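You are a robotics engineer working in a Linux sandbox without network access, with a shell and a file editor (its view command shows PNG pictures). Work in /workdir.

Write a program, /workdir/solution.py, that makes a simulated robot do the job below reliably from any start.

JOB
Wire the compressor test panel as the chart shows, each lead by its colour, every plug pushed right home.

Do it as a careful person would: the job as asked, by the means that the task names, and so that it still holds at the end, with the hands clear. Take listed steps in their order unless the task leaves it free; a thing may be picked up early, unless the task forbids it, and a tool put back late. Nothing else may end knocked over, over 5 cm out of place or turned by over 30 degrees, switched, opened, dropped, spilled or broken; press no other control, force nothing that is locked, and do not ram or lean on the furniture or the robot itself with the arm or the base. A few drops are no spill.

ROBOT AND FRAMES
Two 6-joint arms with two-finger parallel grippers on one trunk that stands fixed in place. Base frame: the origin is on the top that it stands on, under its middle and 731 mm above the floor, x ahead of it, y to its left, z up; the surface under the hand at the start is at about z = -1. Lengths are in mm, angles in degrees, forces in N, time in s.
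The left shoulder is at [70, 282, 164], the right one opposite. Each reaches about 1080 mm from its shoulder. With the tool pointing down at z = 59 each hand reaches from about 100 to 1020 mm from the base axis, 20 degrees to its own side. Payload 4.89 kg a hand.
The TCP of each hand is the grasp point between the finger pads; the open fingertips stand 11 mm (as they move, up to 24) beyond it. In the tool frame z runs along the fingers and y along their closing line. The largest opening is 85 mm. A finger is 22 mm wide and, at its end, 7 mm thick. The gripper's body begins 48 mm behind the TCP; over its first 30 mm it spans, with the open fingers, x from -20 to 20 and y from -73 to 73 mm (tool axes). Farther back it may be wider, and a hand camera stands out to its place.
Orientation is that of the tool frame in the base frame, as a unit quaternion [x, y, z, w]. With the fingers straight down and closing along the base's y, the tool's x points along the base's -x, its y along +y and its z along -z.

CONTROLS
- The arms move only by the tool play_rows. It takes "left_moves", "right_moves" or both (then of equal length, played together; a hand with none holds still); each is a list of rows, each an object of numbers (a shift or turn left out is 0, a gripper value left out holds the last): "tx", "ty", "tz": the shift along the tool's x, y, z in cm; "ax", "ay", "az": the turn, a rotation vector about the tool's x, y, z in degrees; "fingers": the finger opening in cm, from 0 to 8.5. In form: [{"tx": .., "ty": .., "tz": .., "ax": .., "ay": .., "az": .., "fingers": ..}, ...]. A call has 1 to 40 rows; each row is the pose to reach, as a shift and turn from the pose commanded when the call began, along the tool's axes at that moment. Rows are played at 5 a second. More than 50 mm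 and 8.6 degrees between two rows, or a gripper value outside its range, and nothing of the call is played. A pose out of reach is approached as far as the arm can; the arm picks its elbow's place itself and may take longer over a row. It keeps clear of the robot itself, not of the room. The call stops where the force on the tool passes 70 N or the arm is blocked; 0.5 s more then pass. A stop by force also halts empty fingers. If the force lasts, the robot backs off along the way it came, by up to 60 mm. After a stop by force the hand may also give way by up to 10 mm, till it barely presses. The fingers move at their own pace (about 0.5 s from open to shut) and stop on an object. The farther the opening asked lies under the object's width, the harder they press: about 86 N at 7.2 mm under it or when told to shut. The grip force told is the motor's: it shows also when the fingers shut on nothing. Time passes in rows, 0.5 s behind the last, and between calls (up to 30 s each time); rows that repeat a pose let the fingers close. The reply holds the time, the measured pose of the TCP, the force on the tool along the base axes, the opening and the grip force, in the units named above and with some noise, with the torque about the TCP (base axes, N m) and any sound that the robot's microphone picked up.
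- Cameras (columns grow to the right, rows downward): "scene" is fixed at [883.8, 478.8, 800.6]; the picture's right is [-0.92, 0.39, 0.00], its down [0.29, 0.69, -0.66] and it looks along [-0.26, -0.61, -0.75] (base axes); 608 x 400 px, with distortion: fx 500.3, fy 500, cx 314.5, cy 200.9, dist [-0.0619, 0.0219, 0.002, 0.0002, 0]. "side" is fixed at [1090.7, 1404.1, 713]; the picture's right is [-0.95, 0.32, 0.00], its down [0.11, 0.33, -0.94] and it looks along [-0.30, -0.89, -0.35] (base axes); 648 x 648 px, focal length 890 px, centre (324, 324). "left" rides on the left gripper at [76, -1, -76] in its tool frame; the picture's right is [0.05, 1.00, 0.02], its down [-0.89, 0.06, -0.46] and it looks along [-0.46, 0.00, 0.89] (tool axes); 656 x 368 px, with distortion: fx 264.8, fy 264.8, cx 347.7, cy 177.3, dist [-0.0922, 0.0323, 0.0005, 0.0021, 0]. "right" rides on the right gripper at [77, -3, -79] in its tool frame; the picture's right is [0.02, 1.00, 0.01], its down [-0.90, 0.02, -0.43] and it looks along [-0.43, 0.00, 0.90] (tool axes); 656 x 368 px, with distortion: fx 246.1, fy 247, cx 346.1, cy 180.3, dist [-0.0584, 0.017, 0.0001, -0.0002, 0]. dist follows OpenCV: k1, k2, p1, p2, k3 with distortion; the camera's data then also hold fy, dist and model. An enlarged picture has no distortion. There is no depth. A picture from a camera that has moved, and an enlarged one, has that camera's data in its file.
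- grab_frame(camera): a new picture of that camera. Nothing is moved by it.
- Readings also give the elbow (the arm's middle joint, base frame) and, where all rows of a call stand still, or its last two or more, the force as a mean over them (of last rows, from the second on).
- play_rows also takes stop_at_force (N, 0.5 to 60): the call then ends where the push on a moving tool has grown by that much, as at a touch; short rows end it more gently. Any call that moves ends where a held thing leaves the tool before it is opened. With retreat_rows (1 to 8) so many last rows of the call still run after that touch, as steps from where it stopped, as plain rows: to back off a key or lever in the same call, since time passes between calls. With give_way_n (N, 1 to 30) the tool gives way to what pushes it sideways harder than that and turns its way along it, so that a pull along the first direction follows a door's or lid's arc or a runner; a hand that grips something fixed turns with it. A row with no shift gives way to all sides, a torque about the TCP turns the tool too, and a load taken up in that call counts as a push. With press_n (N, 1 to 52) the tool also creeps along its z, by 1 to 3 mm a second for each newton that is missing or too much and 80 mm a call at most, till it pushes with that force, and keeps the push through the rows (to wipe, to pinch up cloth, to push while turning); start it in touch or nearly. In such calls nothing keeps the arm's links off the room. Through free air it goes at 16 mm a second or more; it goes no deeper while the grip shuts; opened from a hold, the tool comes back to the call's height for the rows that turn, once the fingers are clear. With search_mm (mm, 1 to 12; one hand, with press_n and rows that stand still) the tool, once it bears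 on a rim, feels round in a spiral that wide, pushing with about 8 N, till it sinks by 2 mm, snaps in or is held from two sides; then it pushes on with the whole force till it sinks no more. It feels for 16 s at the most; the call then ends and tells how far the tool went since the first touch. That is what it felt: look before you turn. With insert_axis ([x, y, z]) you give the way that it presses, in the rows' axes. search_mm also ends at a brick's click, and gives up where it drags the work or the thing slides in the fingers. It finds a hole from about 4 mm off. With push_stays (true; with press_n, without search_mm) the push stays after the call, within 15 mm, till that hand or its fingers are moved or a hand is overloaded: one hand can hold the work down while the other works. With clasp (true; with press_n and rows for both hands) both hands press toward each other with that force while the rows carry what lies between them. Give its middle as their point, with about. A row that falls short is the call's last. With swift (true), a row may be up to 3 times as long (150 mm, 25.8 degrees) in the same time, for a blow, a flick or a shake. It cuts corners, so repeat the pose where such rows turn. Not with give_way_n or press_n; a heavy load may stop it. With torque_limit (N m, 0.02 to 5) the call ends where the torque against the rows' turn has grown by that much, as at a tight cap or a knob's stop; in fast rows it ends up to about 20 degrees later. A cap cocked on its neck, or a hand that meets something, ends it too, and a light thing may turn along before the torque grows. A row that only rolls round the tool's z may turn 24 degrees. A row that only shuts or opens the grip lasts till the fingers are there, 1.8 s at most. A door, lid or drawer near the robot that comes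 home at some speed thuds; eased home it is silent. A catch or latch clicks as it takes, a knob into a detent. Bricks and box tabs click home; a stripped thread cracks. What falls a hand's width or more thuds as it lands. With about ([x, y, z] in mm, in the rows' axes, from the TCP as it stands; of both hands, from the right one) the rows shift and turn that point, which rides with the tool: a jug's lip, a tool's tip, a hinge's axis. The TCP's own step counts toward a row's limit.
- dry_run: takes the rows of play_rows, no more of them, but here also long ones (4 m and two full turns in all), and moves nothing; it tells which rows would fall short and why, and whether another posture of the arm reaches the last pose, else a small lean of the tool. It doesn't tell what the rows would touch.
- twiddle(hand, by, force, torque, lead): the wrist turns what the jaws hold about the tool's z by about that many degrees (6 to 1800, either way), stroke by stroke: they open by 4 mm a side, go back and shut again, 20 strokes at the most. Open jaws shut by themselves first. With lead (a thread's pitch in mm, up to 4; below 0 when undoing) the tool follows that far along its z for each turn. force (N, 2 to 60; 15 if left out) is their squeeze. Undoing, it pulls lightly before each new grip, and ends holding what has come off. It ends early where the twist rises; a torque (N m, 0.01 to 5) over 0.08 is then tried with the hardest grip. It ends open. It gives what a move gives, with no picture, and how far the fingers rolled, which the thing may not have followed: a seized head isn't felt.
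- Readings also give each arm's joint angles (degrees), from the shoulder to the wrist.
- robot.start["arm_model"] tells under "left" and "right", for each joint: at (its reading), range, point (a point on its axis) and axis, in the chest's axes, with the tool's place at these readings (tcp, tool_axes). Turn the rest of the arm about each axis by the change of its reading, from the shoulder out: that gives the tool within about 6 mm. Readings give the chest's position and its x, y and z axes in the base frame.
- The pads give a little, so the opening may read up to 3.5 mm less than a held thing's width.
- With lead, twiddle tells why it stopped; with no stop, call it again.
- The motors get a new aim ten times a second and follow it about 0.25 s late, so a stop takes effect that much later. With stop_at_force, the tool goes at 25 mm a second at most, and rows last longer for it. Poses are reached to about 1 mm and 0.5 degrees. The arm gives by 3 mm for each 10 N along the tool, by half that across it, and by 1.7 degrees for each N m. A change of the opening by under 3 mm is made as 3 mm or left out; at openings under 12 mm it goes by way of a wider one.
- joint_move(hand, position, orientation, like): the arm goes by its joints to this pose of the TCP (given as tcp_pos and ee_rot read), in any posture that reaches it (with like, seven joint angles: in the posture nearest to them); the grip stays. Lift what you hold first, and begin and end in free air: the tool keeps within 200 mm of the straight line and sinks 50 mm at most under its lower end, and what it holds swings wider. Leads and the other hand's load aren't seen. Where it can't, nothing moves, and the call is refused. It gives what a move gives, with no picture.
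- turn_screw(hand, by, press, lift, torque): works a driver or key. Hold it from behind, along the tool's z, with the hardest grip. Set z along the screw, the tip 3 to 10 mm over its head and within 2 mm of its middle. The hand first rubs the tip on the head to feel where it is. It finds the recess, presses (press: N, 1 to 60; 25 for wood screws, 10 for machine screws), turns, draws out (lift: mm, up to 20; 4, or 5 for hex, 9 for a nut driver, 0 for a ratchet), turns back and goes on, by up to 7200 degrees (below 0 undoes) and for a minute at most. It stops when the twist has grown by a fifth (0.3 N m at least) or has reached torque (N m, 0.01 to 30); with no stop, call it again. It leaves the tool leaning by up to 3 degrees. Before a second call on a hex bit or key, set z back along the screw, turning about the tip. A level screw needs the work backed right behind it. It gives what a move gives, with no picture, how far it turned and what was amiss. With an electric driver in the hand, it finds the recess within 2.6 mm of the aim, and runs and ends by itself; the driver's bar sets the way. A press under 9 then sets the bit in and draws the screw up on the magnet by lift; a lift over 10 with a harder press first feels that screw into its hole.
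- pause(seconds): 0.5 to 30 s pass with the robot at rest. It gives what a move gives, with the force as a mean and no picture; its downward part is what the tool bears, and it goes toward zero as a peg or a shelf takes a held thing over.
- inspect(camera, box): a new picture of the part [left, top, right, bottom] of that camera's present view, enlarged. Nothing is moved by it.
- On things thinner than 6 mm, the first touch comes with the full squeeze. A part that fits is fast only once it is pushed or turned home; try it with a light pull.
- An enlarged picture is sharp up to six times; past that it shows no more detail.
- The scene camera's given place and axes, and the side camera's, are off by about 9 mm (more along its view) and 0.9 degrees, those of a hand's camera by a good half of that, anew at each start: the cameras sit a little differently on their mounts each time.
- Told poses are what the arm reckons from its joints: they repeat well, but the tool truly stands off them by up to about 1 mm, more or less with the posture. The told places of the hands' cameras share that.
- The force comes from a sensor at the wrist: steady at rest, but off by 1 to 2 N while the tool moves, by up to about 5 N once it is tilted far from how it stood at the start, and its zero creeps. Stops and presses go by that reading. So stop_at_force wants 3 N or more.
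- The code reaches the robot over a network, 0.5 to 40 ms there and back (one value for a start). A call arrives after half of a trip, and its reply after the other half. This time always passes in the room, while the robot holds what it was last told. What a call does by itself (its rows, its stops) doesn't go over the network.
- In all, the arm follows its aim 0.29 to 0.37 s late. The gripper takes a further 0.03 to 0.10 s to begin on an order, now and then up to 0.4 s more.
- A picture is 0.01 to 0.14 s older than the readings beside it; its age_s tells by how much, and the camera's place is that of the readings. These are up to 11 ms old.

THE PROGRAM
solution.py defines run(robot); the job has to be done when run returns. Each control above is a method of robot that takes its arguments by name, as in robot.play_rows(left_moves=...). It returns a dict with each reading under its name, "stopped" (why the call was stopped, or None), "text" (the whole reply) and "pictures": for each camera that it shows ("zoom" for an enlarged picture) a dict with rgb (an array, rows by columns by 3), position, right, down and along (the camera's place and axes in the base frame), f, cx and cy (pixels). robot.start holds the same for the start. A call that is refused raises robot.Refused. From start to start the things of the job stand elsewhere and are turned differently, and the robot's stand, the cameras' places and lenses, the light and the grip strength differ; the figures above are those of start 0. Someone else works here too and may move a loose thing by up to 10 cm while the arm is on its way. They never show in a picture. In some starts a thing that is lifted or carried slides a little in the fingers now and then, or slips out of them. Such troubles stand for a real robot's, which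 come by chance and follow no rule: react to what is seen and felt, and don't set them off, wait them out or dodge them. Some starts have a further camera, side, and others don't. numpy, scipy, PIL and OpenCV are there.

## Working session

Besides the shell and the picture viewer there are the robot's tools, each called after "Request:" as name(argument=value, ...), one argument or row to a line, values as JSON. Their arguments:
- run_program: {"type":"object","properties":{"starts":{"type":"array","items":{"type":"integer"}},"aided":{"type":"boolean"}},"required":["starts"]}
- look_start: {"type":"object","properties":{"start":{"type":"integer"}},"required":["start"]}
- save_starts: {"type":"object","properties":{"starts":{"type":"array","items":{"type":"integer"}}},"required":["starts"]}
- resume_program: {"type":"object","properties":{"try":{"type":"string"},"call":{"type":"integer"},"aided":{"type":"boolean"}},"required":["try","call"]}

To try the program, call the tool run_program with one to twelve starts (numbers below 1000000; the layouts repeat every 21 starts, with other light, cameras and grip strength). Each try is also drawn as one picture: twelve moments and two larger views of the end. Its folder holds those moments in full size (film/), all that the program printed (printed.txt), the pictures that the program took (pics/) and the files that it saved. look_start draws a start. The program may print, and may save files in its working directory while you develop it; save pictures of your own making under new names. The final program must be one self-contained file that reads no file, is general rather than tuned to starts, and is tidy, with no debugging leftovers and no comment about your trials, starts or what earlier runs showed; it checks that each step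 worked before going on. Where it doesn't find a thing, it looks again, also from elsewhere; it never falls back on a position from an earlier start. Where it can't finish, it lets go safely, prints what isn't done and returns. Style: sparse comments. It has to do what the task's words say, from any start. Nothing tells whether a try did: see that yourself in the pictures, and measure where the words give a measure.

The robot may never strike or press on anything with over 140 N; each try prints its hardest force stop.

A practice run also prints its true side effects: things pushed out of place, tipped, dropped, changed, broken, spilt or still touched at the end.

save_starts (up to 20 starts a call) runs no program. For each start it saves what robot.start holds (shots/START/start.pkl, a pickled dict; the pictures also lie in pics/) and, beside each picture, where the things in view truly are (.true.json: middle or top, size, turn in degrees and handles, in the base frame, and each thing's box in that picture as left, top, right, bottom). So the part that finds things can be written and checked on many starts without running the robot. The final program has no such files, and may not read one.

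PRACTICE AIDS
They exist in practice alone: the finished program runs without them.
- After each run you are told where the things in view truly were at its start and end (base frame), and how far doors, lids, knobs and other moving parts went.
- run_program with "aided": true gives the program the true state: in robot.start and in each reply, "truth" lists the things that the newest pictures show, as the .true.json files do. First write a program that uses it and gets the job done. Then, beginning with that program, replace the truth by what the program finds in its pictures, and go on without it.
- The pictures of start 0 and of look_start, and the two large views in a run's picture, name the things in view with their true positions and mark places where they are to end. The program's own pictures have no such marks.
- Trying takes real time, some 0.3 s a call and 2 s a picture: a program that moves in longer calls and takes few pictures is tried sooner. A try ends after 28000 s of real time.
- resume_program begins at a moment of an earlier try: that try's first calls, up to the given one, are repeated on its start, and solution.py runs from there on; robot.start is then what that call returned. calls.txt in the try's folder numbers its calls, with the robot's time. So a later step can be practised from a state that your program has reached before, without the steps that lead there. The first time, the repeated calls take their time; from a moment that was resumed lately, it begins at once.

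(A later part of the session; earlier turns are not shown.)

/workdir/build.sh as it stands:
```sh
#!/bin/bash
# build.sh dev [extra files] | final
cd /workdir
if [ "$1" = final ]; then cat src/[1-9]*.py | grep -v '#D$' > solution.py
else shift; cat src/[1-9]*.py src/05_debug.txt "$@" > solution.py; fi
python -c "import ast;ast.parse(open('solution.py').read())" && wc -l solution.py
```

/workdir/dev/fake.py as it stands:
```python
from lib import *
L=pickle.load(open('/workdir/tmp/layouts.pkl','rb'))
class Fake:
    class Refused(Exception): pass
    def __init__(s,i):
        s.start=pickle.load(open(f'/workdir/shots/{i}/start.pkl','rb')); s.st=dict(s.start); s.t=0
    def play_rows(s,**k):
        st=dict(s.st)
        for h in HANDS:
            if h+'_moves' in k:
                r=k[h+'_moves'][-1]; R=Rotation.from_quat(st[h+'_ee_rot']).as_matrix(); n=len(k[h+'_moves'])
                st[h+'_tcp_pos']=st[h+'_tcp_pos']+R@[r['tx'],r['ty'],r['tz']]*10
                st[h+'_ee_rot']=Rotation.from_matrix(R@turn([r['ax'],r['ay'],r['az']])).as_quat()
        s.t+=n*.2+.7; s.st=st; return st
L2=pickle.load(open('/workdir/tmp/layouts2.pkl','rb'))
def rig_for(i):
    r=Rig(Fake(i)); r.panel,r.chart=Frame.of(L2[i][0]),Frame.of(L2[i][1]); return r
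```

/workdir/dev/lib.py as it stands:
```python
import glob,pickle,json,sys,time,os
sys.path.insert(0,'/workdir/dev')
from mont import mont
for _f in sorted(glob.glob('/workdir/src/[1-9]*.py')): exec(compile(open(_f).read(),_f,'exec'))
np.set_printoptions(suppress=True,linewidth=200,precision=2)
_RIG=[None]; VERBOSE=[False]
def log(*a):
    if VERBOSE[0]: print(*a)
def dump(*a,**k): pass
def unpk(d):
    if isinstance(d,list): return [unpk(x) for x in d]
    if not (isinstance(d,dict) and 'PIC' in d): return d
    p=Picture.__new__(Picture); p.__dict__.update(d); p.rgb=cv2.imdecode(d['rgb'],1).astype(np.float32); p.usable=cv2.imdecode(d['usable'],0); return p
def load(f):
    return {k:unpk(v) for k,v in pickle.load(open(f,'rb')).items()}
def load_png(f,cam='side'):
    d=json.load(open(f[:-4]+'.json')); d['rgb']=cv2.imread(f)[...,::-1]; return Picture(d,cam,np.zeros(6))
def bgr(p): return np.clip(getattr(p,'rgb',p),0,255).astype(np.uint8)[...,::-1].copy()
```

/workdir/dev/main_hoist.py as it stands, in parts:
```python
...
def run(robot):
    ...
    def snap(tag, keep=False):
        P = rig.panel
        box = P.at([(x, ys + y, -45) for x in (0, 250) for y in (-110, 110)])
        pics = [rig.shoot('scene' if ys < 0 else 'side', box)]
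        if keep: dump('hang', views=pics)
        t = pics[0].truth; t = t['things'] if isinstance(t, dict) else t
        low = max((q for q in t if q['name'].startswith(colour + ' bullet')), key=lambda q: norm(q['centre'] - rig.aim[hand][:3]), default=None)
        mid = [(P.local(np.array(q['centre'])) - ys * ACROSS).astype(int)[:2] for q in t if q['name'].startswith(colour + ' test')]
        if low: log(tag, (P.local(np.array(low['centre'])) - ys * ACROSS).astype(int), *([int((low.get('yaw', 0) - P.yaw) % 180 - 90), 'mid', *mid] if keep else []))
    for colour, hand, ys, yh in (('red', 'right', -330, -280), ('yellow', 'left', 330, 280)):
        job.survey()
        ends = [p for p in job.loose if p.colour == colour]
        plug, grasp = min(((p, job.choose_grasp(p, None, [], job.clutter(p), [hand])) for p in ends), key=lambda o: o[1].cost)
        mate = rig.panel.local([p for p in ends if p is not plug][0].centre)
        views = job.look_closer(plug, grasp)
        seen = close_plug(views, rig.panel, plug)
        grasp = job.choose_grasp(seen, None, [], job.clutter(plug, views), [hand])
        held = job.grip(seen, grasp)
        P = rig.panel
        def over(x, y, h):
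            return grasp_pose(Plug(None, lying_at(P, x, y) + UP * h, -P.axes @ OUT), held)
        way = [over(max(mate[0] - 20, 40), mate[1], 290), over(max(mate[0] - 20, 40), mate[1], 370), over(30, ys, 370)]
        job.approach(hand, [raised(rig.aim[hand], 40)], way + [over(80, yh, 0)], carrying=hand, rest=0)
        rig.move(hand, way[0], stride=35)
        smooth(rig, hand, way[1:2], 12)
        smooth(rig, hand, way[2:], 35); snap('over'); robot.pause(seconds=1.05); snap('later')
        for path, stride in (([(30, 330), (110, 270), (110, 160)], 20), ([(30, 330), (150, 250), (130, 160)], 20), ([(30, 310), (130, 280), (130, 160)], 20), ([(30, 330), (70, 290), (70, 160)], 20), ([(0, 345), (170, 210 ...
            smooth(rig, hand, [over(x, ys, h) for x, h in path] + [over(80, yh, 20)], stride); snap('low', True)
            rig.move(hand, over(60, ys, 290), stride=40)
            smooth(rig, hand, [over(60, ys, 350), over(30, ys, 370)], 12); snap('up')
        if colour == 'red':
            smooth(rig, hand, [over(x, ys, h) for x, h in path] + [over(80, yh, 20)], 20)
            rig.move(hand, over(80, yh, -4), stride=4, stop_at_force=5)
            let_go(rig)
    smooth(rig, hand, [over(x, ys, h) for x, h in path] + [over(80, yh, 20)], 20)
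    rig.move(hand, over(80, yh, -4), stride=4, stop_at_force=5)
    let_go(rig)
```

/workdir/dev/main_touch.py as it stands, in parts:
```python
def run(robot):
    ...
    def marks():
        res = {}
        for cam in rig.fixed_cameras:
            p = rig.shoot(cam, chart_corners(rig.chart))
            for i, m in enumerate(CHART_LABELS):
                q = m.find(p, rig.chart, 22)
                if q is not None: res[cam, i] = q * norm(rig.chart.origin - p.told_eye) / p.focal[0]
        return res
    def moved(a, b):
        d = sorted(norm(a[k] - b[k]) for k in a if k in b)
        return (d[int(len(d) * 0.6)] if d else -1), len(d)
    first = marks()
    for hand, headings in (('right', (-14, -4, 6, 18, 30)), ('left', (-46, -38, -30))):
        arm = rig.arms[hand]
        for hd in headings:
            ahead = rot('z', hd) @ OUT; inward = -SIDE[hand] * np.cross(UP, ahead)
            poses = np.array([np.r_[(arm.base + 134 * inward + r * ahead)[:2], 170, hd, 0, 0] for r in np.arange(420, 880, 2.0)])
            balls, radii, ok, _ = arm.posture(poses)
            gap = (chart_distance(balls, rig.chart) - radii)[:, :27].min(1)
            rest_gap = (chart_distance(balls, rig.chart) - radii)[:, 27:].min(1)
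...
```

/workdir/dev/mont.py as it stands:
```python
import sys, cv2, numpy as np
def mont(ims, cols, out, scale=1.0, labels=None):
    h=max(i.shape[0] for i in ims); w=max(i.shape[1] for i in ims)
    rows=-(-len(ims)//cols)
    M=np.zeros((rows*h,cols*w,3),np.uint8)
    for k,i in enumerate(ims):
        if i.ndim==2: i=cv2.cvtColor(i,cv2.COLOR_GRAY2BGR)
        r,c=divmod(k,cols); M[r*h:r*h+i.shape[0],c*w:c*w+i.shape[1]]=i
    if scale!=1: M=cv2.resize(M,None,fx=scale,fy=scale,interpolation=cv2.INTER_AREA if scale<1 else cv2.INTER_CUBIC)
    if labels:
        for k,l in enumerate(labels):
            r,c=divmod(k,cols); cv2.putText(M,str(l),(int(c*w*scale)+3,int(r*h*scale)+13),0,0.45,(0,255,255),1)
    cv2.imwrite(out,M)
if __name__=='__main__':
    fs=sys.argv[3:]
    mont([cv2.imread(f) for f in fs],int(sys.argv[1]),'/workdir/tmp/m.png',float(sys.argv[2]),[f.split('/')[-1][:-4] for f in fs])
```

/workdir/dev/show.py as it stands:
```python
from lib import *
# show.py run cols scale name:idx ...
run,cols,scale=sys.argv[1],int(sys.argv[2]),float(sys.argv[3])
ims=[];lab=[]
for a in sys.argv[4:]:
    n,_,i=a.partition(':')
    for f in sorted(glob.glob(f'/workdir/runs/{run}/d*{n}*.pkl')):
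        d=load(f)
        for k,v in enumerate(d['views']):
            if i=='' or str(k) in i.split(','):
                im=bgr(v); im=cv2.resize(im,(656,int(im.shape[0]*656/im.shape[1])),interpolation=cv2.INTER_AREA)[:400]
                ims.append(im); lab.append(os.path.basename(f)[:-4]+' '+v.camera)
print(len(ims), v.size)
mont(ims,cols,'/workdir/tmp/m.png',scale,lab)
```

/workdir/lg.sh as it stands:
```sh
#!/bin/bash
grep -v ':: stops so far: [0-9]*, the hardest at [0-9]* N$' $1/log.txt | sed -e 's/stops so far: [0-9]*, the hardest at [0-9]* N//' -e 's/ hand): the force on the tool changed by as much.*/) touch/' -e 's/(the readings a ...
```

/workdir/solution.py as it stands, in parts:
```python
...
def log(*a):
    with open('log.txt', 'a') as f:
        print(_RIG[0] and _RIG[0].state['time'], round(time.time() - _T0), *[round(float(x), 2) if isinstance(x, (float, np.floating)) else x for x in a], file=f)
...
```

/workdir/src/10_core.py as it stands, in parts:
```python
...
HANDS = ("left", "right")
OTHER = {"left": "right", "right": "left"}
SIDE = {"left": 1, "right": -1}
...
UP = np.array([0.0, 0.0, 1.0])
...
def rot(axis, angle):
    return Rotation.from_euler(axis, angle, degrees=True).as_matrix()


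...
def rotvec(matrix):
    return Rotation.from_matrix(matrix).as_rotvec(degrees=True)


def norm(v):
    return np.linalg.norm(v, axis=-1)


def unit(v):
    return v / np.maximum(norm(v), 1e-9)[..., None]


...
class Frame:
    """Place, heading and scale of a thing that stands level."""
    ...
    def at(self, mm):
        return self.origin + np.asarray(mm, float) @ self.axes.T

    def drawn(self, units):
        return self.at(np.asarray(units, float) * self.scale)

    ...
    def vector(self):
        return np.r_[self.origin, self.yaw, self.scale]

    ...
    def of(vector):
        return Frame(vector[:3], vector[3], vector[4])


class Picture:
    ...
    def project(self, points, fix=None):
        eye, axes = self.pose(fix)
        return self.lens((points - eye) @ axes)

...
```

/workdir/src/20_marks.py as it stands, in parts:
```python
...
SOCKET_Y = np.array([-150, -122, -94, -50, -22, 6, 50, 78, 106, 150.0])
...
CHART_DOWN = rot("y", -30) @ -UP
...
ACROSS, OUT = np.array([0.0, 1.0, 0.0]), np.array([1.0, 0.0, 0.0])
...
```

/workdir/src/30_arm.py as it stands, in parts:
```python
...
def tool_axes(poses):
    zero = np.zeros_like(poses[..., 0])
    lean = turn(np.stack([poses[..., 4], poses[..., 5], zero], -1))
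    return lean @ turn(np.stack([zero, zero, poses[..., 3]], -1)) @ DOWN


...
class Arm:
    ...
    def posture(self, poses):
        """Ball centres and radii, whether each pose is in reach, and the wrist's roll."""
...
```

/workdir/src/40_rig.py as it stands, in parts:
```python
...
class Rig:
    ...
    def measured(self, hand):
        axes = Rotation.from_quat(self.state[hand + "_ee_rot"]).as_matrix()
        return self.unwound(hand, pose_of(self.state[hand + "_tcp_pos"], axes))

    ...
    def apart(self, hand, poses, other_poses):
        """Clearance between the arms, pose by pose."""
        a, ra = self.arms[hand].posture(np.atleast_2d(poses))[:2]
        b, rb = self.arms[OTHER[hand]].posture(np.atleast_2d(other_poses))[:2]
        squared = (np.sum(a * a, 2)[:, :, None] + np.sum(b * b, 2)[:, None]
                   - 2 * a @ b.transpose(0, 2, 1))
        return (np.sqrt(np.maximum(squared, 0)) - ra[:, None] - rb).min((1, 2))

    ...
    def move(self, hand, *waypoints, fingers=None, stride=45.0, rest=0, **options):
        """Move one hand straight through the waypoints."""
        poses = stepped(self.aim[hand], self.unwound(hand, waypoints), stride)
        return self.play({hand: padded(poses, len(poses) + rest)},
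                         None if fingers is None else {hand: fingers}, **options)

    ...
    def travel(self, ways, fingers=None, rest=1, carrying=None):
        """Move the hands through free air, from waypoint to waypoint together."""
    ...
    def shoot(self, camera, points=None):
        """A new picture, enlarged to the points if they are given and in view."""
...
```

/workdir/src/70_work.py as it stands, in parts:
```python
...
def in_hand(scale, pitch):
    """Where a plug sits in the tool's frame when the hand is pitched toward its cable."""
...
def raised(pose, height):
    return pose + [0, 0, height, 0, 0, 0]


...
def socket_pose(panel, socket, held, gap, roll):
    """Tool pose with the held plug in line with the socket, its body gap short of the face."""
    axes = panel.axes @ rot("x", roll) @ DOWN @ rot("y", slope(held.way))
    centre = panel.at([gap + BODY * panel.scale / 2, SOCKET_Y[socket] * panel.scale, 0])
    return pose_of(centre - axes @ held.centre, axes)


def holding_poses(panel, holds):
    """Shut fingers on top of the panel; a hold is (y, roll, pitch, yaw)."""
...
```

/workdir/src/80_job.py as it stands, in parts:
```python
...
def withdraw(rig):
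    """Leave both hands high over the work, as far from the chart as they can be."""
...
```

```bash
cd /workdir && for d in runs/018*; do echo $d; ./lg.sh $d 400 | grep -vE 'cal|rough' | sed -e 's/, [0-9]*)/)/g' -e 's/), (/ | /g'; done
```

```text
runs/018_start12
23.9 withdrawn [([204.73] | [90.4])]
23.9 skip right -14
23.9 skip right -4
27.4 drift ((0.007295022178890244))
43.3 right 6 [(9.8, 0.0 | 7.9, 0.0 | 5.6, 0.0 | 3.8, 0.0 | 1.9, 0.0 | -0.3, 0.0 | -2.1, 0.0 | -4.3, 0.0 | -6.1, 0.0 | -8.3, 0.0 | -10.0, 0.1 | -12.2, 0.5 | -14.4, 1.0 | -16.1, 1.4)]
47.9 drift ((1.395416278038181))
68.3 right 18 [(9.7, 0.0 | 7.8, 0.0 | 5.8, 0.0 | 4.0, 0.0 | 1.9, 0.0 | -0.3, 0.0 | -2.6, 0.0 | -4.3, 0.0 | -6.5, 0.0 | -8.2, 0.0 | -10.5, 0.0 | -12.2, 0.0 | -14.5, 0.0 | -16.2, 0.0 | -18.5, 0.0 | -20.2, 0.0 | -22.0, 0.0 | -24.4, 0.0)]
73.0 drift ((1.0129735433848777))
93.4 right 30 [(9.8, 0.0 | 7.9, 0.0 | 5.5, 0.0 | 3.7, 0.0 | 1.8, 0.0 | -0.1, 0.0 | -2.6, 0.0 | -4.4, 0.0 | -6.3, 0.0 | -8.2, 0.0 | -10.2, 0.0 | -12.1, 0.0 | -14.1, 0.0 | -16.0, 0.0 | -18.7, 0.0 | -20.7, 0.0 | -22.0, 0.0 | -24.0, 0.0)]
96.3 skip left -46
96.3 skip left -38
96.3 skip left -30
99.0 withdrawn [([135.32] | [94.76])]
runs/018_start15
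25.9 withdrawn [([212.74] | [83.22])]
25.9 skip right -14
25.9 skip right -4
29.4 drift ((0.008707099779859614))
40.6 right 6 [(8.6, 0.0 | 7.7, 0.0 | 6.0, 0.0 | 3.9, 0.0 | 1.6, 0.0 | -0.2, 0.0 | -2.4, 0.0 | -4.2, 0.3 | -6.4, 0.9 | -8.1, 1.3)]
44.2 drift ((1.1372685221108874))
65.0 right 18 [(10.0, 0.0 | 7.9, 0.0 | 5.8, 0.0 | 3.8, 0.0 | 1.8, 0.0 | -0.2, 0.0 | -2.1, 0.0 | -4.1, 0.0 | -6.4, 0.0 | -8.3, 0.0 | -10.1, 0.0 | -12.3, 0.0 | -14.1, 0.0 | -16.5, 0.0 | -18.2, 0.0 | -20.4, 0.0 | -22.0, 0.0 | -24.2, 0.0)]
70.3 drift ((0.9670551053097773))
90.7 right 30 [(9.6, 0.0 | 7.8, 0.0 | 5.5, 0.0 | 3.7, 0.0 | 2.0, 0.0 | -0.4, 0.0 | -2.2, 0.0 | -4.5, 0.0 | -6.3, 0.0 | -8.1, 0.0 | -10.5, 0.0 | -12.4, 0.0 | -14.2, 0.0 | -16.0, 0.0 | -18.5, 0.0 | -20.3, 0.0 | -22.2, 0.0 | -24.1, 0.0)]
93.6 skip left -46
93.6 skip left -38
93.6 skip left -30
96.2 withdrawn [([143.68] | [83.16])]
runs/018_start4
24.2 withdrawn [([188.81] | [91.7])]
24.2 skip right -14
27.4 drift ((0.016208849995180612))
38.9 right -4 [(9.7, 0.0 | 7.8, 0.0 | 5.9, 0.0 | 4.0, 0.0 | 1.6, 0.0 | -0.2, 0.0 | -2.0, 0.0 | -4.3, 0.5 | -6.2, 0.9 | -8.4, 1.4)]
42.9 drift ((0.021073113672415163))
62.4 :: the right upper arm leant on something, up to 10 N
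63.5 :: the right upper arm leant on something, up to 18 N
63.5 right 6 [(9.8, 0.0 | 7.8, 0.0 | 5.8, 0.0 | 3.8, 0.0 | 1.8, 0.0 | -0.1, 0.0 | -2.4, 0.0 | -4.3, 0.0 | -6.1, 0.0 | -8.2, 0.0 | -10.4, 0.0 | -12.0, 0.0 | -14.2, 0.0 | -16.4, 0.0 | -18.1, 0.0 | -20.3, 0.0 | -22.5, 0.0 | -24.2, 0.1)]
67.3 :: the right upper arm leant on something, up to 18 N
68.9 drift ((0.2955828583408345))
89.5 right 18 [(9.8, 0.0 | 7.4, 0.0 | 5.6, 0.0 | 3.8, 0.0 | 1.4, 0.0 | -0.4, 0.0 | -2.2, 0.0 | -4.0, 0.0 | -6.5, 0.0 | -8.3, 0.0 | -10.2, 0.0 | -12.1, 0.0 | -14.6, 0.0 | -16.5, 0.0 | -18.5, 0.0 | -20.4, 0.0 | -22.4, 0.0 | -24.3, 0.0)]
94.2 drift ((0.30257419285273246))
114.8 right 30 [(9.7, 0.0 | 8.0, 0.0 | 5.7, 0.0 | 4.0, 0.0 | 1.7, 0.0 | -0.0, 0.0 | -2.3, 0.0 | -4.1, 0.0 | -6.4, 0.0 | -8.2, 0.0 | -10.5, 0.0 | -12.3, 0.0 | -14.1, 0.0 | -16.5, 0.0 | -18.4, 0.0 | -20.2, 0.0 | -22.5, 0.0 | -24.3, 0.0)]
117.9 skip left -46
117.9 skip left -38
117.9 skip left -30
120.4 withdrawn [([130.09] | [92.83])]
```

```bash
cd /workdir/dev && cat > t_touch.py <<'EOF'
from fake import *
def uvw(hand,base,j,pts):
    hd=j[0]; ahead=rot('z',hd)@OUT; inward=-SIDE[hand]*np.cross(UP,ahead)
    u=np.cos(np.radians(j[1]))*UP+np.sin(np.radians(j[1]))*ahead; w=np.cos(np.radians(j[1]))*ahead-np.sin(np.radians(j[1]))*UP
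    return (pts-base-138*inward)@np.stack([u,inward,w],1)
if __name__=='__main__':
  for f in sorted(glob.glob('/workdir/runs/%s*/touch.pkl'%sys.argv[1])):
    D=pickle.load(open(f,'rb'))
    for key in dict.fromkeys((d['hand'],d['hd']) for d in D):
        ds=[d for d in D if (d['hand'],d['hd'])==key]
        d=next((x for x in ds if x['d']>0.08),ds[-1])
        ch=Frame.of(d['chart']); yv=np.array(list(itertools.product(np.arange(-210,211,2),np.arange(0,300,3))))
        pts=ch.drawn(yv[:,:1]*ACROSS+yv[:,1:]*CHART_DOWN); q=uvw(d['hand'],d['base'],d['joints'],pts)
        ra=np.where(q[:,0]>0,np.hypot(q[:,1],q[:,2]),999); i=ra.argmin()
        rs=np.where((q[:,1]<70)&(q[:,1]>-200),np.hypot(q[:,0],q[:,2]),999); k=rs.argmin()
        print(f.split('/')[-2],key,'HIT ' if d['d']>0.08 else 'free','gap %.0f'%d['gap'],np.array(d['joints'][:2]),'| tube r %.0f'%ra[i],q[i].round(),yv[i],'| housing r %.0f'%rs[k],q[k].round(),yv[k],'| corner',q[0 if key[0]=='right' else -100].round())
EOF
python t_touch.py 018; grep -h -i "leant\|touched" ../runs/0{07,08,09,10,12,13,14}*/log.txt ../runs/0{07,08,09}*/printed.txt | cut -c1-200 | sort | uniq -c | sort -rn | head -20
```

```text
018_start12 ('right', 6) HIT  gap -10 [ 6.  11.6] | tube r 54 [107. -12.  53.] [-210    0] | housing r 110 [ 71. -20.  83.] [-210   48] | corner [107. -12.  53.]
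018_start12 ('right', 18) free gap -24 [18. 31.] | tube r 45 [134. -20.  40.] [-198    0] | housing r 130 [110. -41.  69.] [-210   42] | corner [131. -30.  35.]
018_start12 ('right', 30) free gap -24 [29.9 36.9] | tube r 61 [156. -35.  50.] [-186    0] | housing r 146 [127. -67.  72.] [-210   42] | corner [146. -53.  37.]
018_start15 ('right', 6) HIT  gap -4 [6.1 3.8] | tube r 60 [ 98. -19.  57.] [-210    0] | housing r 101 [ 53. -28.  86.] [-210   54] | corner [ 98. -19.  57.]
018_start15 ('right', 18) free gap -24 [18.  27.7] | tube r 45 [128. -21.  40.] [-194    0] | housing r 119 [ 97. -47.  70.] [-210   48] | corner [124. -35.  33.]
018_start15 ('right', 30) free gap -24 [30.  33.5] | tube r 62 [146. -39.  49.] [-188    0] | housing r 134 [112. -71.  74.] [-210   48] | corner [137. -55.  36.]
018_start4 ('right', -4) HIT  gap -4 [-3.9  6.6] | tube r 60 [101.  -2.  60.] [-196    0] | housing r 108 [ 65. -16.  86.] [-210   45] | corner [101. -16.  60.]
018_start4 ('right', 6) free gap -24 [ 6.1 28.8] | tube r 39 [128.  -6.  39.] [-186    0] | housing r 125 [107. -33.  65.] [-210   36] | corner [126. -30.  35.]
018_start4 ('right', 18) free gap -24 [17.9 34.8] | tube r 53 [149. -18.  50.] [-174    0] | housing r 142 [127. -57.  64.] [-210   30] | corner [140. -51.  38.]
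018_start4 ('right', 30) free gap -24 [30.1 46.3] | tube r 52 [184. -23.  47.] [-144    0] | housing r 155 [147. -86.  50.] [-210   33] | corner [157. -76.  20.]
      1 580.5 1172   :: the left upper arm leant on something, up to 17 N
      1 575.8 1158   :: the left upper arm leant on something, up to 20 N
      1 574.8 1155   :: the left upper arm leant on something, up to 20 N
      1 509.6 1049   :: the right forearm leant on something, up to 22 N
      1 508.2 1045   :: left hand out of reach, approached as far as the arm can: row 2 (row 2: the arm would meet the other arm; short by 5.0 mm and 0.0 degrees) the right forearm leant on something, up to 2
      1 507.1 1041   :: left hand out of reach, approached as far as the arm can: row 2 (row 2: the arm would meet the other arm; short by 5.0 mm and 0.0 degrees) the right forearm leant on something, up to 2
      1 506.1 1036   :: left hand out of reach, approached as far as the arm can: row 2 (row 2: the arm would meet the other arm; short by 5.0 mm and 0.0 degrees) the right forearm leant on something, up to 2
      1 505.1 1033   :: left hand out of reach, approached as far as the arm can: row 2 (row 2: the arm would meet the other arm; short by 5.0 mm and 0.0 degrees) the right forearm leant on something, up to 1
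      1 504.1 1029   :: the left forearm leant on something, up to 5 Ngrep: ../runs/008*/log.txt: No such file or directory
```

```bash
cd /workdir; grep -l "upper arm leant" runs/014*/log.txt; ./lg.sh runs/014_start12 260 | grep -B6 -A4 -m1 "upper arm leant"; echo; ./lg.sh runs/014_start12 260 | grep -B9 -A2 -m1 "forearm leant"; ./lg.sh runs/014_start15 260 | grep -B9 -A2 -m1 "leant"; grep -n " 57[3-5]\.\| 580\." runs/014_start12/calls.txt | cut -c1-200
```

```text
runs/014_start12/log.txt
540.2 seat T1 red 0.45 -0.59
540.2 loose yel0.90(90,400,-44,-12) yel0.87(81,360,-44,-11) bla0.70(57,-166,-29,46) ~bla0.45(165,236,-22,175)
540.2 FETCH black [ 57.11 -166.33 -29.83] C None
540.2 grasp 239.32 wire left 16 [ 485.71 -346.01 37.18 40.41 0.34 -0.4 ] 19.43
570.4 close [('black', 0.91, 0), ('black', 0.91, 0), ('black', 0.9, 0), ('black', 0.88, 0)]
570.4 grasp 227.09 wire left 8 [ 484.36 -347.44 35.89 40.13 4.47 -5.3 ] 19.43
574.8 :: the left upper arm leant on something, up to 20 N
574.8 landed [ 0.44 -0.16 2.11 -0.28 0.1 -0.24] [0.7 1.3 0.9] 19.9
575.8 :: the left upper arm leant on something, up to 20 N
575.8 shut 11.5 11.44 [ 1.9 -0.1 3.7]
580.5 :: the left upper arm leant on something, up to 17 N

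490.7 landed [ 0.33 -0.31 -0.94 -0.1 0.2 0.04] [0.2 0.1 1. ] 18.1
491.9 shut 11.5 11.44 [ 0.1 -0.3 1. ]
491.9 way 1 29 [35.33 29.22 26.51]
498.4 preload [-0.6 3.2 13.3] [ 0.3 0.6 -0.3] 11.5 [-50 -20 -20 0]
499.9 pressed [-6.4 11.7 45.9] [ 0.17 4.83 -4.69 0.41 0.36 -0.66]
499.9 local 3 [ 0.06 0.02 0. -0.04 0. ]
499.9 held 0.59 [ 0.44 -0. 0.66] -4.13 roll -5
499.9 can 5.24 [ 3.57 -0. 20.72] 60.88 8.64
502.8 push 2.5 [ 4.63 -0.15 -0.09] [ 8.06 -0.13 -1.7 ] [-5.48 8.76 49.1 ]
504.1 :: the left forearm leant on something, up to 5 N
504.1 push -2.98 [2.26 0.3 0.01] [ 9.26 -2.82 -2.3 ] [-3.77 8.74 48.1 ]
505.1 :: left hand out of reach, approached as far as the arm can: row 2 (row 2: the arm would meet the other arm; short by 5.0 mm and 0.0 degrees) the right forearm leant on something, up to 10 N
361:361 574.8 s play_rows
362:362 575.8 s play_rows
363:363 580.5 s play_rows
```

```bash
cd /workdir/dev; python - <<'EOF'
from t_touch import *
r=rig_for(12); arm=r.arms['left']
pose=np.array([[484.36,-347.44,38,40.13,4.47,-5.3]])
b,rad,_,_=arm.posture(pose); b=b[0]
sh,top=b[0],b[13]; u=unit(top-sh); hd=np.degrees(np.arctan2(u[1],u[0])); j2=np.degrees(np.arccos(u[2]))
yv=np.array(list(itertools.product(np.arange(-210,211,2),np.arange(0,300,3))))
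pts=r.chart.drawn(yv[:,:1]*ACROSS+yv[:,1:]*CHART_DOWN); q=uvw('left',arm.base,[hd,j2],pts); ra=np.hypot(q[:,1],q[:,2]); i=ra.argmin()
print(hd,j2,ra[i],q[i],yv[i])
# forearm touch
held=in_hand(r.panel.scale,0)
for pitch in (0,8,16,24):
    held=in_hand(r.panel.scale,pitch)
    p=socket_pose(r.panel,0,held,0,-5); hp=holding_poses(r.panel,[(-50,-20,-20,0)])
    A,ra=r.arms['left'].posture(p[None])[:2]; B,rb=r.arms['right'].posture(hp)[:2]
    D=norm(A[0][:,None]-B[0][None])-ra[:,None]-rb; i,j=np.unravel_index(D.argmin(),D.shape)
    print(pitch,D.min(),i,j,ra[i],rb[j],A[0][i],B[0][j])
EOF
cd ..; ./lg.sh runs/014_start12 260 | grep -E "^4(7|8)[0-9]\.. grasp"; ls runs/014_start12/film
```

```text
-54.1970175958066 65.18726105767276 76.51844654129212 [380.3  -27.04  71.58] [136   0]
0 -23.386528470202286 46 57 51.333333333333336 48.0 [392.78 -83.37 333.07] [ 328.1  -122.79  338.57]
8 -5.7093395682654915 45 57 53.111111111111114 48.0 [393.72 -53.56 340.29] [ 328.1  -122.79  338.57]
16 11.379303004356473 45 57 53.111111111111114 48.0 [420.53 -59.48 328.47] [ 328.1  -122.79  338.57]
24 28.36974233934575 44 56 54.888888888888886 46.0 [419.96 -35.42 300.29] [ 336.43 -133.12  313.91]
471.8 grasp 167.31 wire left 8 [595.79 61.91 22.8 -99.27 -2.3 0.38] 19.43
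485.4 grasp 250.77 wire left 8 [595.37 63.21 24.24 -99.73 -6.05 1.04] 18.03
00_0s.png
01_31s.png
02_70s.png
03_95s.png
04_147s.png
05_189s.png
06_265s.png
07_335s.png
08_468s.png
09_607s.png
10_794s.png
11_855s.png
```

```bash
cd /workdir
python - <<'EOF'
s=open('dev/main_touch.py').read()
head=s[:s.index("    first = marks()")]
open('dev/main_touch2.py','w').write(head+'''    P = rig.panel
    rnd = np.random.default_rng(1); dry = []
    def rows(hand, poses):
        poses = np.array(poses); axes = tool_axes(rig.aim[hand])
        v = np.c_[(poses[:, :3] - rig.aim[hand][:3]) @ axes / 10, rotvec(axes.T @ tool_axes(poses))]
        return [dict(zip(("tx", "ty", "tz", "ax", "ay", "az"), r)) for r in v.round(4).tolist()]
    rig.travel({h: [np.array([450, SIDE[h] * 300, 330, 0, 0, 0])] for h in HANDS}, dict.fromkeys(HANDS, 10))
    for n in range(260):
        hand = HANDS[n % 2]; other = OTHER[hand]; sk = rnd.integers(10)
        push = raised(socket_pose(P, sk, in_hand(P.scale, rnd.choice([-6, 0, 8, 16, 24])), 0, -SIDE[hand] * rnd.uniform(-10, 30)), 60)
        hold = raised(holding_poses(P, [(SOCKET_Y[sk], SIDE[hand] * rnd.uniform(-30, 25), rnd.uniform(-35, 10), rnd.uniform(-90, 90))])[0], 60)
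        ang = rnd.uniform(-10, 100); d = np.r_[P.axes @ [np.cos(np.radians(ang)), SIDE[hand] * np.sin(np.radians(ang)), 0], 0, 0, 0]
        ts = np.arange(300, -100, -3.0); g = rig.apart(hand, push + ts[:, None] * d, hold)
        if g[0] < 25 or g.min() > -45: continue
        t0 = ts[np.argmax(g < 25)]; ts = t0 - 3.5 * np.arange(36)
        try:
            r = robot.dry_run(**{hand + '_moves': rows(hand, [push + (t0 + 120) * d] + list(push + ts[:, None] * d)), other + '_moves': rows(other, [hold] * 37)})
            dry.append(dict(hand=hand, poses=push + ts[:, None] * d, hold=hold, text=r['text']))
        except robot.Refused as e:
            log('refused', e)
    pickle.dump(dry, open('dry.pkl', 'wb'))
    rig.travel({'right': [np.array([330, -560, 380, 0, 0, 0])], 'left': [np.r_[P.at([60, -60, 60]), 0, 0, 0]]}, dict.fromkeys(HANDS, 0))
    base = marks()
    for x in (60, 130):
        for y in range(-100, -341, -15):
            rig.move('left', np.r_[P.at([x, y, 12]), 0, 0, 0], rest=1)
            d, n = moved(base, marks())
            out.append(dict(hand='left', hd=x, joints=rig.state['left_joint angles'], d=d, n=n, gap=y, chart=rig.chart.vector(), base=rig.arms['left'].base, pose=rig.measured('left'), elbow=rig.state['left_elbow']))
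            if d > 1.2 or 'leant' in rig.state['text']: break
        log('left', x, y, d, rig.state['left_joint angles'], rig.state['left_elbow'])
        dump('lean', views=[rig.shoot(c) for c in rig.fixed_cameras])
        rig.move('left', np.r_[P.at([60, -60, 40]), 0, 0, 0]); base = marks()
    pickle.dump(out, open('touch.pkl', 'wb'))
    withdraw(rig)
''')
EOF
./build.sh dev dev/main_touch2.py
```

```text
1793 solution.py
```

Request:
run_program(
  starts=[12,17],
  aided=true,
)

```text
start 12: the program crashed; ended at 30 s after 200 calls; force stops 0; side effects: none; picture: runs/019_start12/film.png
truly, at the start (base frame, mm): black test lead middle [642.0, -139.0, 8.0]; black bullet plug middle [535.0, -139.0, 11.0], turned 93.0 degrees; black bullet plug middle [568.0, -84.0, 11.0], turned 76.0 degrees; red test lead middle [542.0, -417.0, 8.0]; red bullet plug middle [480.0, -371.0, 11.0], turned 47.0 degrees; red bullet plug middle [448.0, -380.0, 11.0], turned 37.0 degrees; yellow test lead middle [599.0, -52.0, 8.0]; yellow bullet plug middle [498.0, -7.0, 11.0], turned 62.0 degrees; yellow bullet plug middle [534.0, -5.0, 11.0], turned 71.0 degrees; blue test lead middle [582.0, -291.0, 8.0]; blue bullet plug middle [487.0, -277.0, 11.0], turned 89.0 degrees; blue bullet plug middle [494.0, -256.0, 11.0], turned 84.0 degrees; white test lead middle [617.0, -231.0, 8.0]; white bullet plug middle [500.0, -228.0, 11.0], turned 86.0 degrees; white bullet plug middle [569.0, -154.0, 11.0], turned 79.0 degrees; wiring chart middle [215.0, -94.0, 126.0], turned 78.0 degrees
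truly, at the end (base frame, mm): black test lead middle [642.0, -139.0, 8.0]; black bullet plug middle [535.0, -139.0, 11.0], turned 93.0 degrees; black bullet plug middle [568.0, -84.0, 11.0], turned 76.0 degrees; red test lead middle [542.0, -417.0, 8.0]; red bullet plug middle [480.0, -371.0, 11.0], turned 47.0 degrees; red bullet plug middle [448.0, -380.0, 11.0], turned 37.0 degrees; yellow test lead middle [599.0, -52.0, 8.0]; yellow bullet plug middle [498.0, -7.0, 11.0], turned 62.0 degrees; yellow bullet plug middle [534.0, -5.0, 11.0], turned 71.0 degrees; blue test lead middle [582.0, -291.0, 8.0]; blue bullet plug middle [487.0, -277.0, 11.0], turned 89.0 degrees; blue bullet plug middle [494.0, -256.0, 11.0], turned 84.0 degrees; white test lead middle [617.0, -231.0, 8.0]; white bullet plug middle [500.0, -228.0, 11.0], turned 86.0 degrees; white bullet plug middle [569.0, -154.0, 11.0], turned 79.0 degrees; compressor test panel middle [407.0, -173.0, 39.0], turned 84.0 degrees
Traceback (most recent call last):
  File "solution.py", line 1781, in run
    rig.travel({'right': [np.array([330, -560, 380, 0, 0, 0])], 'left': [np.r_[P.at([60, -60, 60]), 0, 0, 0]]}, dict.fromkeys(HANDS, 0))
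    ~~~~~~~~~~^^^^^^^^^^^^^^^^^^^^^^^^^^^^^^^^^^^^^^^^^^^^^^^^^^^^^^^^^^^^^^^^^^^^^^^^^^^^^^^^^^^^^^^^^^^^^^^^^^^^^^^^^^^^^^^^^^^^^^^^^^
  File "solution.py", line 603, in travel
    way += self.find_way(way[-1], goal, freedom)
           ~~~~~~~~~~~~~^^^^^^^^^^^^^^^^^^^^^^^^
  File "solution.py", line 593, in find_way
    raise Failed("no free way for the arms")
<run_path>.Failed: no free way for the arms

start 17: the program ran to its end; ended at 58 s after 263 calls; force stops 0; side effects: none; picture: runs/019_start17/film.png
truly, at the start (base frame, mm): black test lead middle [607.0, 56.0, 9.0]; black bullet plug middle [544.0, 7.0, 12.0], turned 107.0 degrees; black bullet plug middle [497.0, 35.0, 12.0], turned 100.0 degrees; red test lead middle [660.0, -266.0, 9.0]; red bullet plug middle [568.0, -268.0, 12.0], turned 84.0 degrees; red bullet plug middle [567.0, -228.0, 12.0], turned 70.0 degrees; yellow test lead middle [632.0, 130.0, 9.0]; yellow bullet plug middle [550.0, 87.0, 12.0], turned 103.0 degrees; yellow bullet plug middle [540.0, 115.0, 12.0], turned 80.0 degrees; blue test lead middle [611.0, -151.0, 9.0]; blue bullet plug middle [570.0, -179.0, 12.0], turned 68.0 degrees; blue bullet plug middle [494.0, -184.0, 12.0], turned 107.0 degrees; white test lead middle [615.0, -41.0, 9.0]; white bullet plug middle [532.0, -113.0, 12.0], turned 107.0 degrees; white bullet plug middle [543.0, -65.0, 12.0], turned 146.0 degrees; blue shirt middle [386.0, -579.0, 43.0], its own corners (two of the hem, then the upper outer ends) [[368.0, -487.0, 2.0], [406.0, -588.0, 1.0], [249.0, -514.0, 11.0], [438.0, -504.0, 0.0]], the middle of its top edge [366.0, -693.0, 4.0], 12% lying open
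truly, at the end (base frame, mm): black test lead middle [607.0, 56.0, 9.0]; black bullet plug middle [544.0, 7.0, 12.0], turned 107.0 degrees; black bullet plug middle [497.0, 35.0, 12.0], turned 100.0 degrees; red test lead middle [660.0, -266.0, 9.0]; red bullet plug middle [568.0, -268.0, 12.0], turned 84.0 degrees; red bullet plug middle [567.0, -228.0, 12.0], turned 70.0 degrees; yellow test lead middle [632.0, 130.0, 9.0]; yellow bullet plug middle [550.0, 87.0, 12.0], turned 103.0 degrees; yellow bullet plug middle [540.0, 115.0, 12.0], turned 80.0 degrees; blue test lead middle [611.0, -151.0, 9.0]; blue bullet plug middle [570.0, -179.0, 12.0], turned 68.0 degrees; blue bullet plug middle [494.0, -184.0, 12.0], turned 107.0 degrees; white test lead middle [615.0, -41.0, 9.0]; white bullet plug middle [532.0, -113.0, 12.0], turned 107.0 degrees; white bullet plug middle [543.0, -65.0, 12.0], turned 146.0 degrees; compressor test panel middle [413.0, -92.0, 39.0], turned 96.0 degrees
```

```bash
cd /workdir && for d in runs/019*; do echo $d; ./lg.sh $d 300 | grep -vE 'cal|rough' | head -20; done; cd dev; python - <<'EOF'
from lib import *
D=pickle.load(open('/workdir/runs/019_start12/dry.pkl','rb')); print(len(D))
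for d in D[:5]: print(d['text'][:500]); print()
EOF
python show.py 019_start12 2 1 lean
```

```text
runs/019_start12
23.8 withdrawn [([204.76]), ([90.42])]
runs/019_start17
23.8 withdrawn [([119.8]), ([126.99])]
45.3 :: the left upper arm leant on something, up to 68 N hardest press of base, trunk or arm so far: 63 N stopped in row 2 (left hand): the arm was blocked (upper arm on something outside); the commanded pose is now the measured one
45.3 left 60 -250 0.11 [48.9, 62.8, 0.0, 33.7, 96.9, 89.9, 49.1] [303.1, 129.9, 357.9]
47.2 :: hardest press of base, trunk or arm so far: 63 N
48.6 :: hardest press of base, trunk or arm so far: 63 N
49.7 :: hardest press of base, trunk or arm so far: 63 N
50.9 :: hardest press of base, trunk or arm so far: 63 N
52.0 :: hardest press of base, trunk or arm so far: 63 N
53.1 :: hardest press of base, trunk or arm so far: 63 N
54.3 :: the left upper arm leant on something, up to 6 N hardest press of base, trunk or arm so far: 63 N
54.3 left 130 -175 0.03 [42.3, 58.8, 0.0, 43.8, 102.6, 90.1, 42.4] [323.9, 169.8, 383.9]
55.9 :: the left upper arm leant on something, up to 5 N hardest press of base, trunk or arm so far: 63 N
58.3 :: hardest press of base, trunk or arm so far: 63 N
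58.3 withdrawn [([101.49]), ([102.62])]
173
left hand would fall short: row 27, 28, 29, 30, 31, 32, 33, 34, 35, 36, 37 (row 27: the arm would meet the other arm; short by 3.0 mm and 0.0 degrees; another posture of the arm reaches the last pose)

left hand would fall short: row 34, 35, 36, 37 (row 34: the arm would meet the other arm; short by 4.0 mm and 0.0 degrees; another posture of the arm reaches the last pose)

every row is in reach

right hand would fall short: row 21, 22, 23, 24, 25, 26, 27, 28, 29, 30, 31, 32, 33, 34, 35, 36, 37 (row 21: the arm would meet the other arm; short by 6.0 mm and 0.0 degrees; another posture of the arm reaches the last pose)

every row is in reach
Traceback (most recent call last):
  File "/workdir/dev/show.py", line 13, in <module>
    print(len(ims), v.size)
                    ^
NameError: name 'v' is not defined
```

```bash
cd /workdir/dev; sed -i "s/d=next((x for x in ds if x\['d'\]>0.08),ds\[-1\])/d=next((x for x in ds if x['d']>0.2),ds[-1])/" t_touch.py; python t_touch.py 019; python - <<'EOF'
from fake import *
r=rig_for(17); ims=[]
for f in sorted(glob.glob('/workdir/runs/019_start17/d*lean.pkl')):
    d=load(f)
    for p in d['views']:
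        im=bgr(p); im=cv2.resize(im,None,fx=1.5,fy=1.5,interpolation=cv2.INTER_CUBIC)
        b,rad=r.arms['left'].posture(d['measured']['left'][None])[:2]
        for c in b[0]: cv2.circle(im,tuple((p.project(c)*1.5).astype(int)),2,(0,0,255),-1)
        ims.append(im[:700])
mont(ims,2,'/workdir/tmp/m.png',1,['']*len(ims))
EOF
```

```text
019_start17 ('left', 60) HIT  gap -250 [48.9 62.8] | tube r 999 [-303.  384. -264.] [-210    0] | housing r 999 [-303.  384. -264.] [-210    0] | corner [ -47.   78. -133.]
019_start17 ('left', 130) free gap -175 [42.3 58.8] | tube r 999 [-230.  425. -252.] [-210    0] | housing r 999 [-230.  425. -252.] [-210    0] | corner [ -16.   89. -123.]
```

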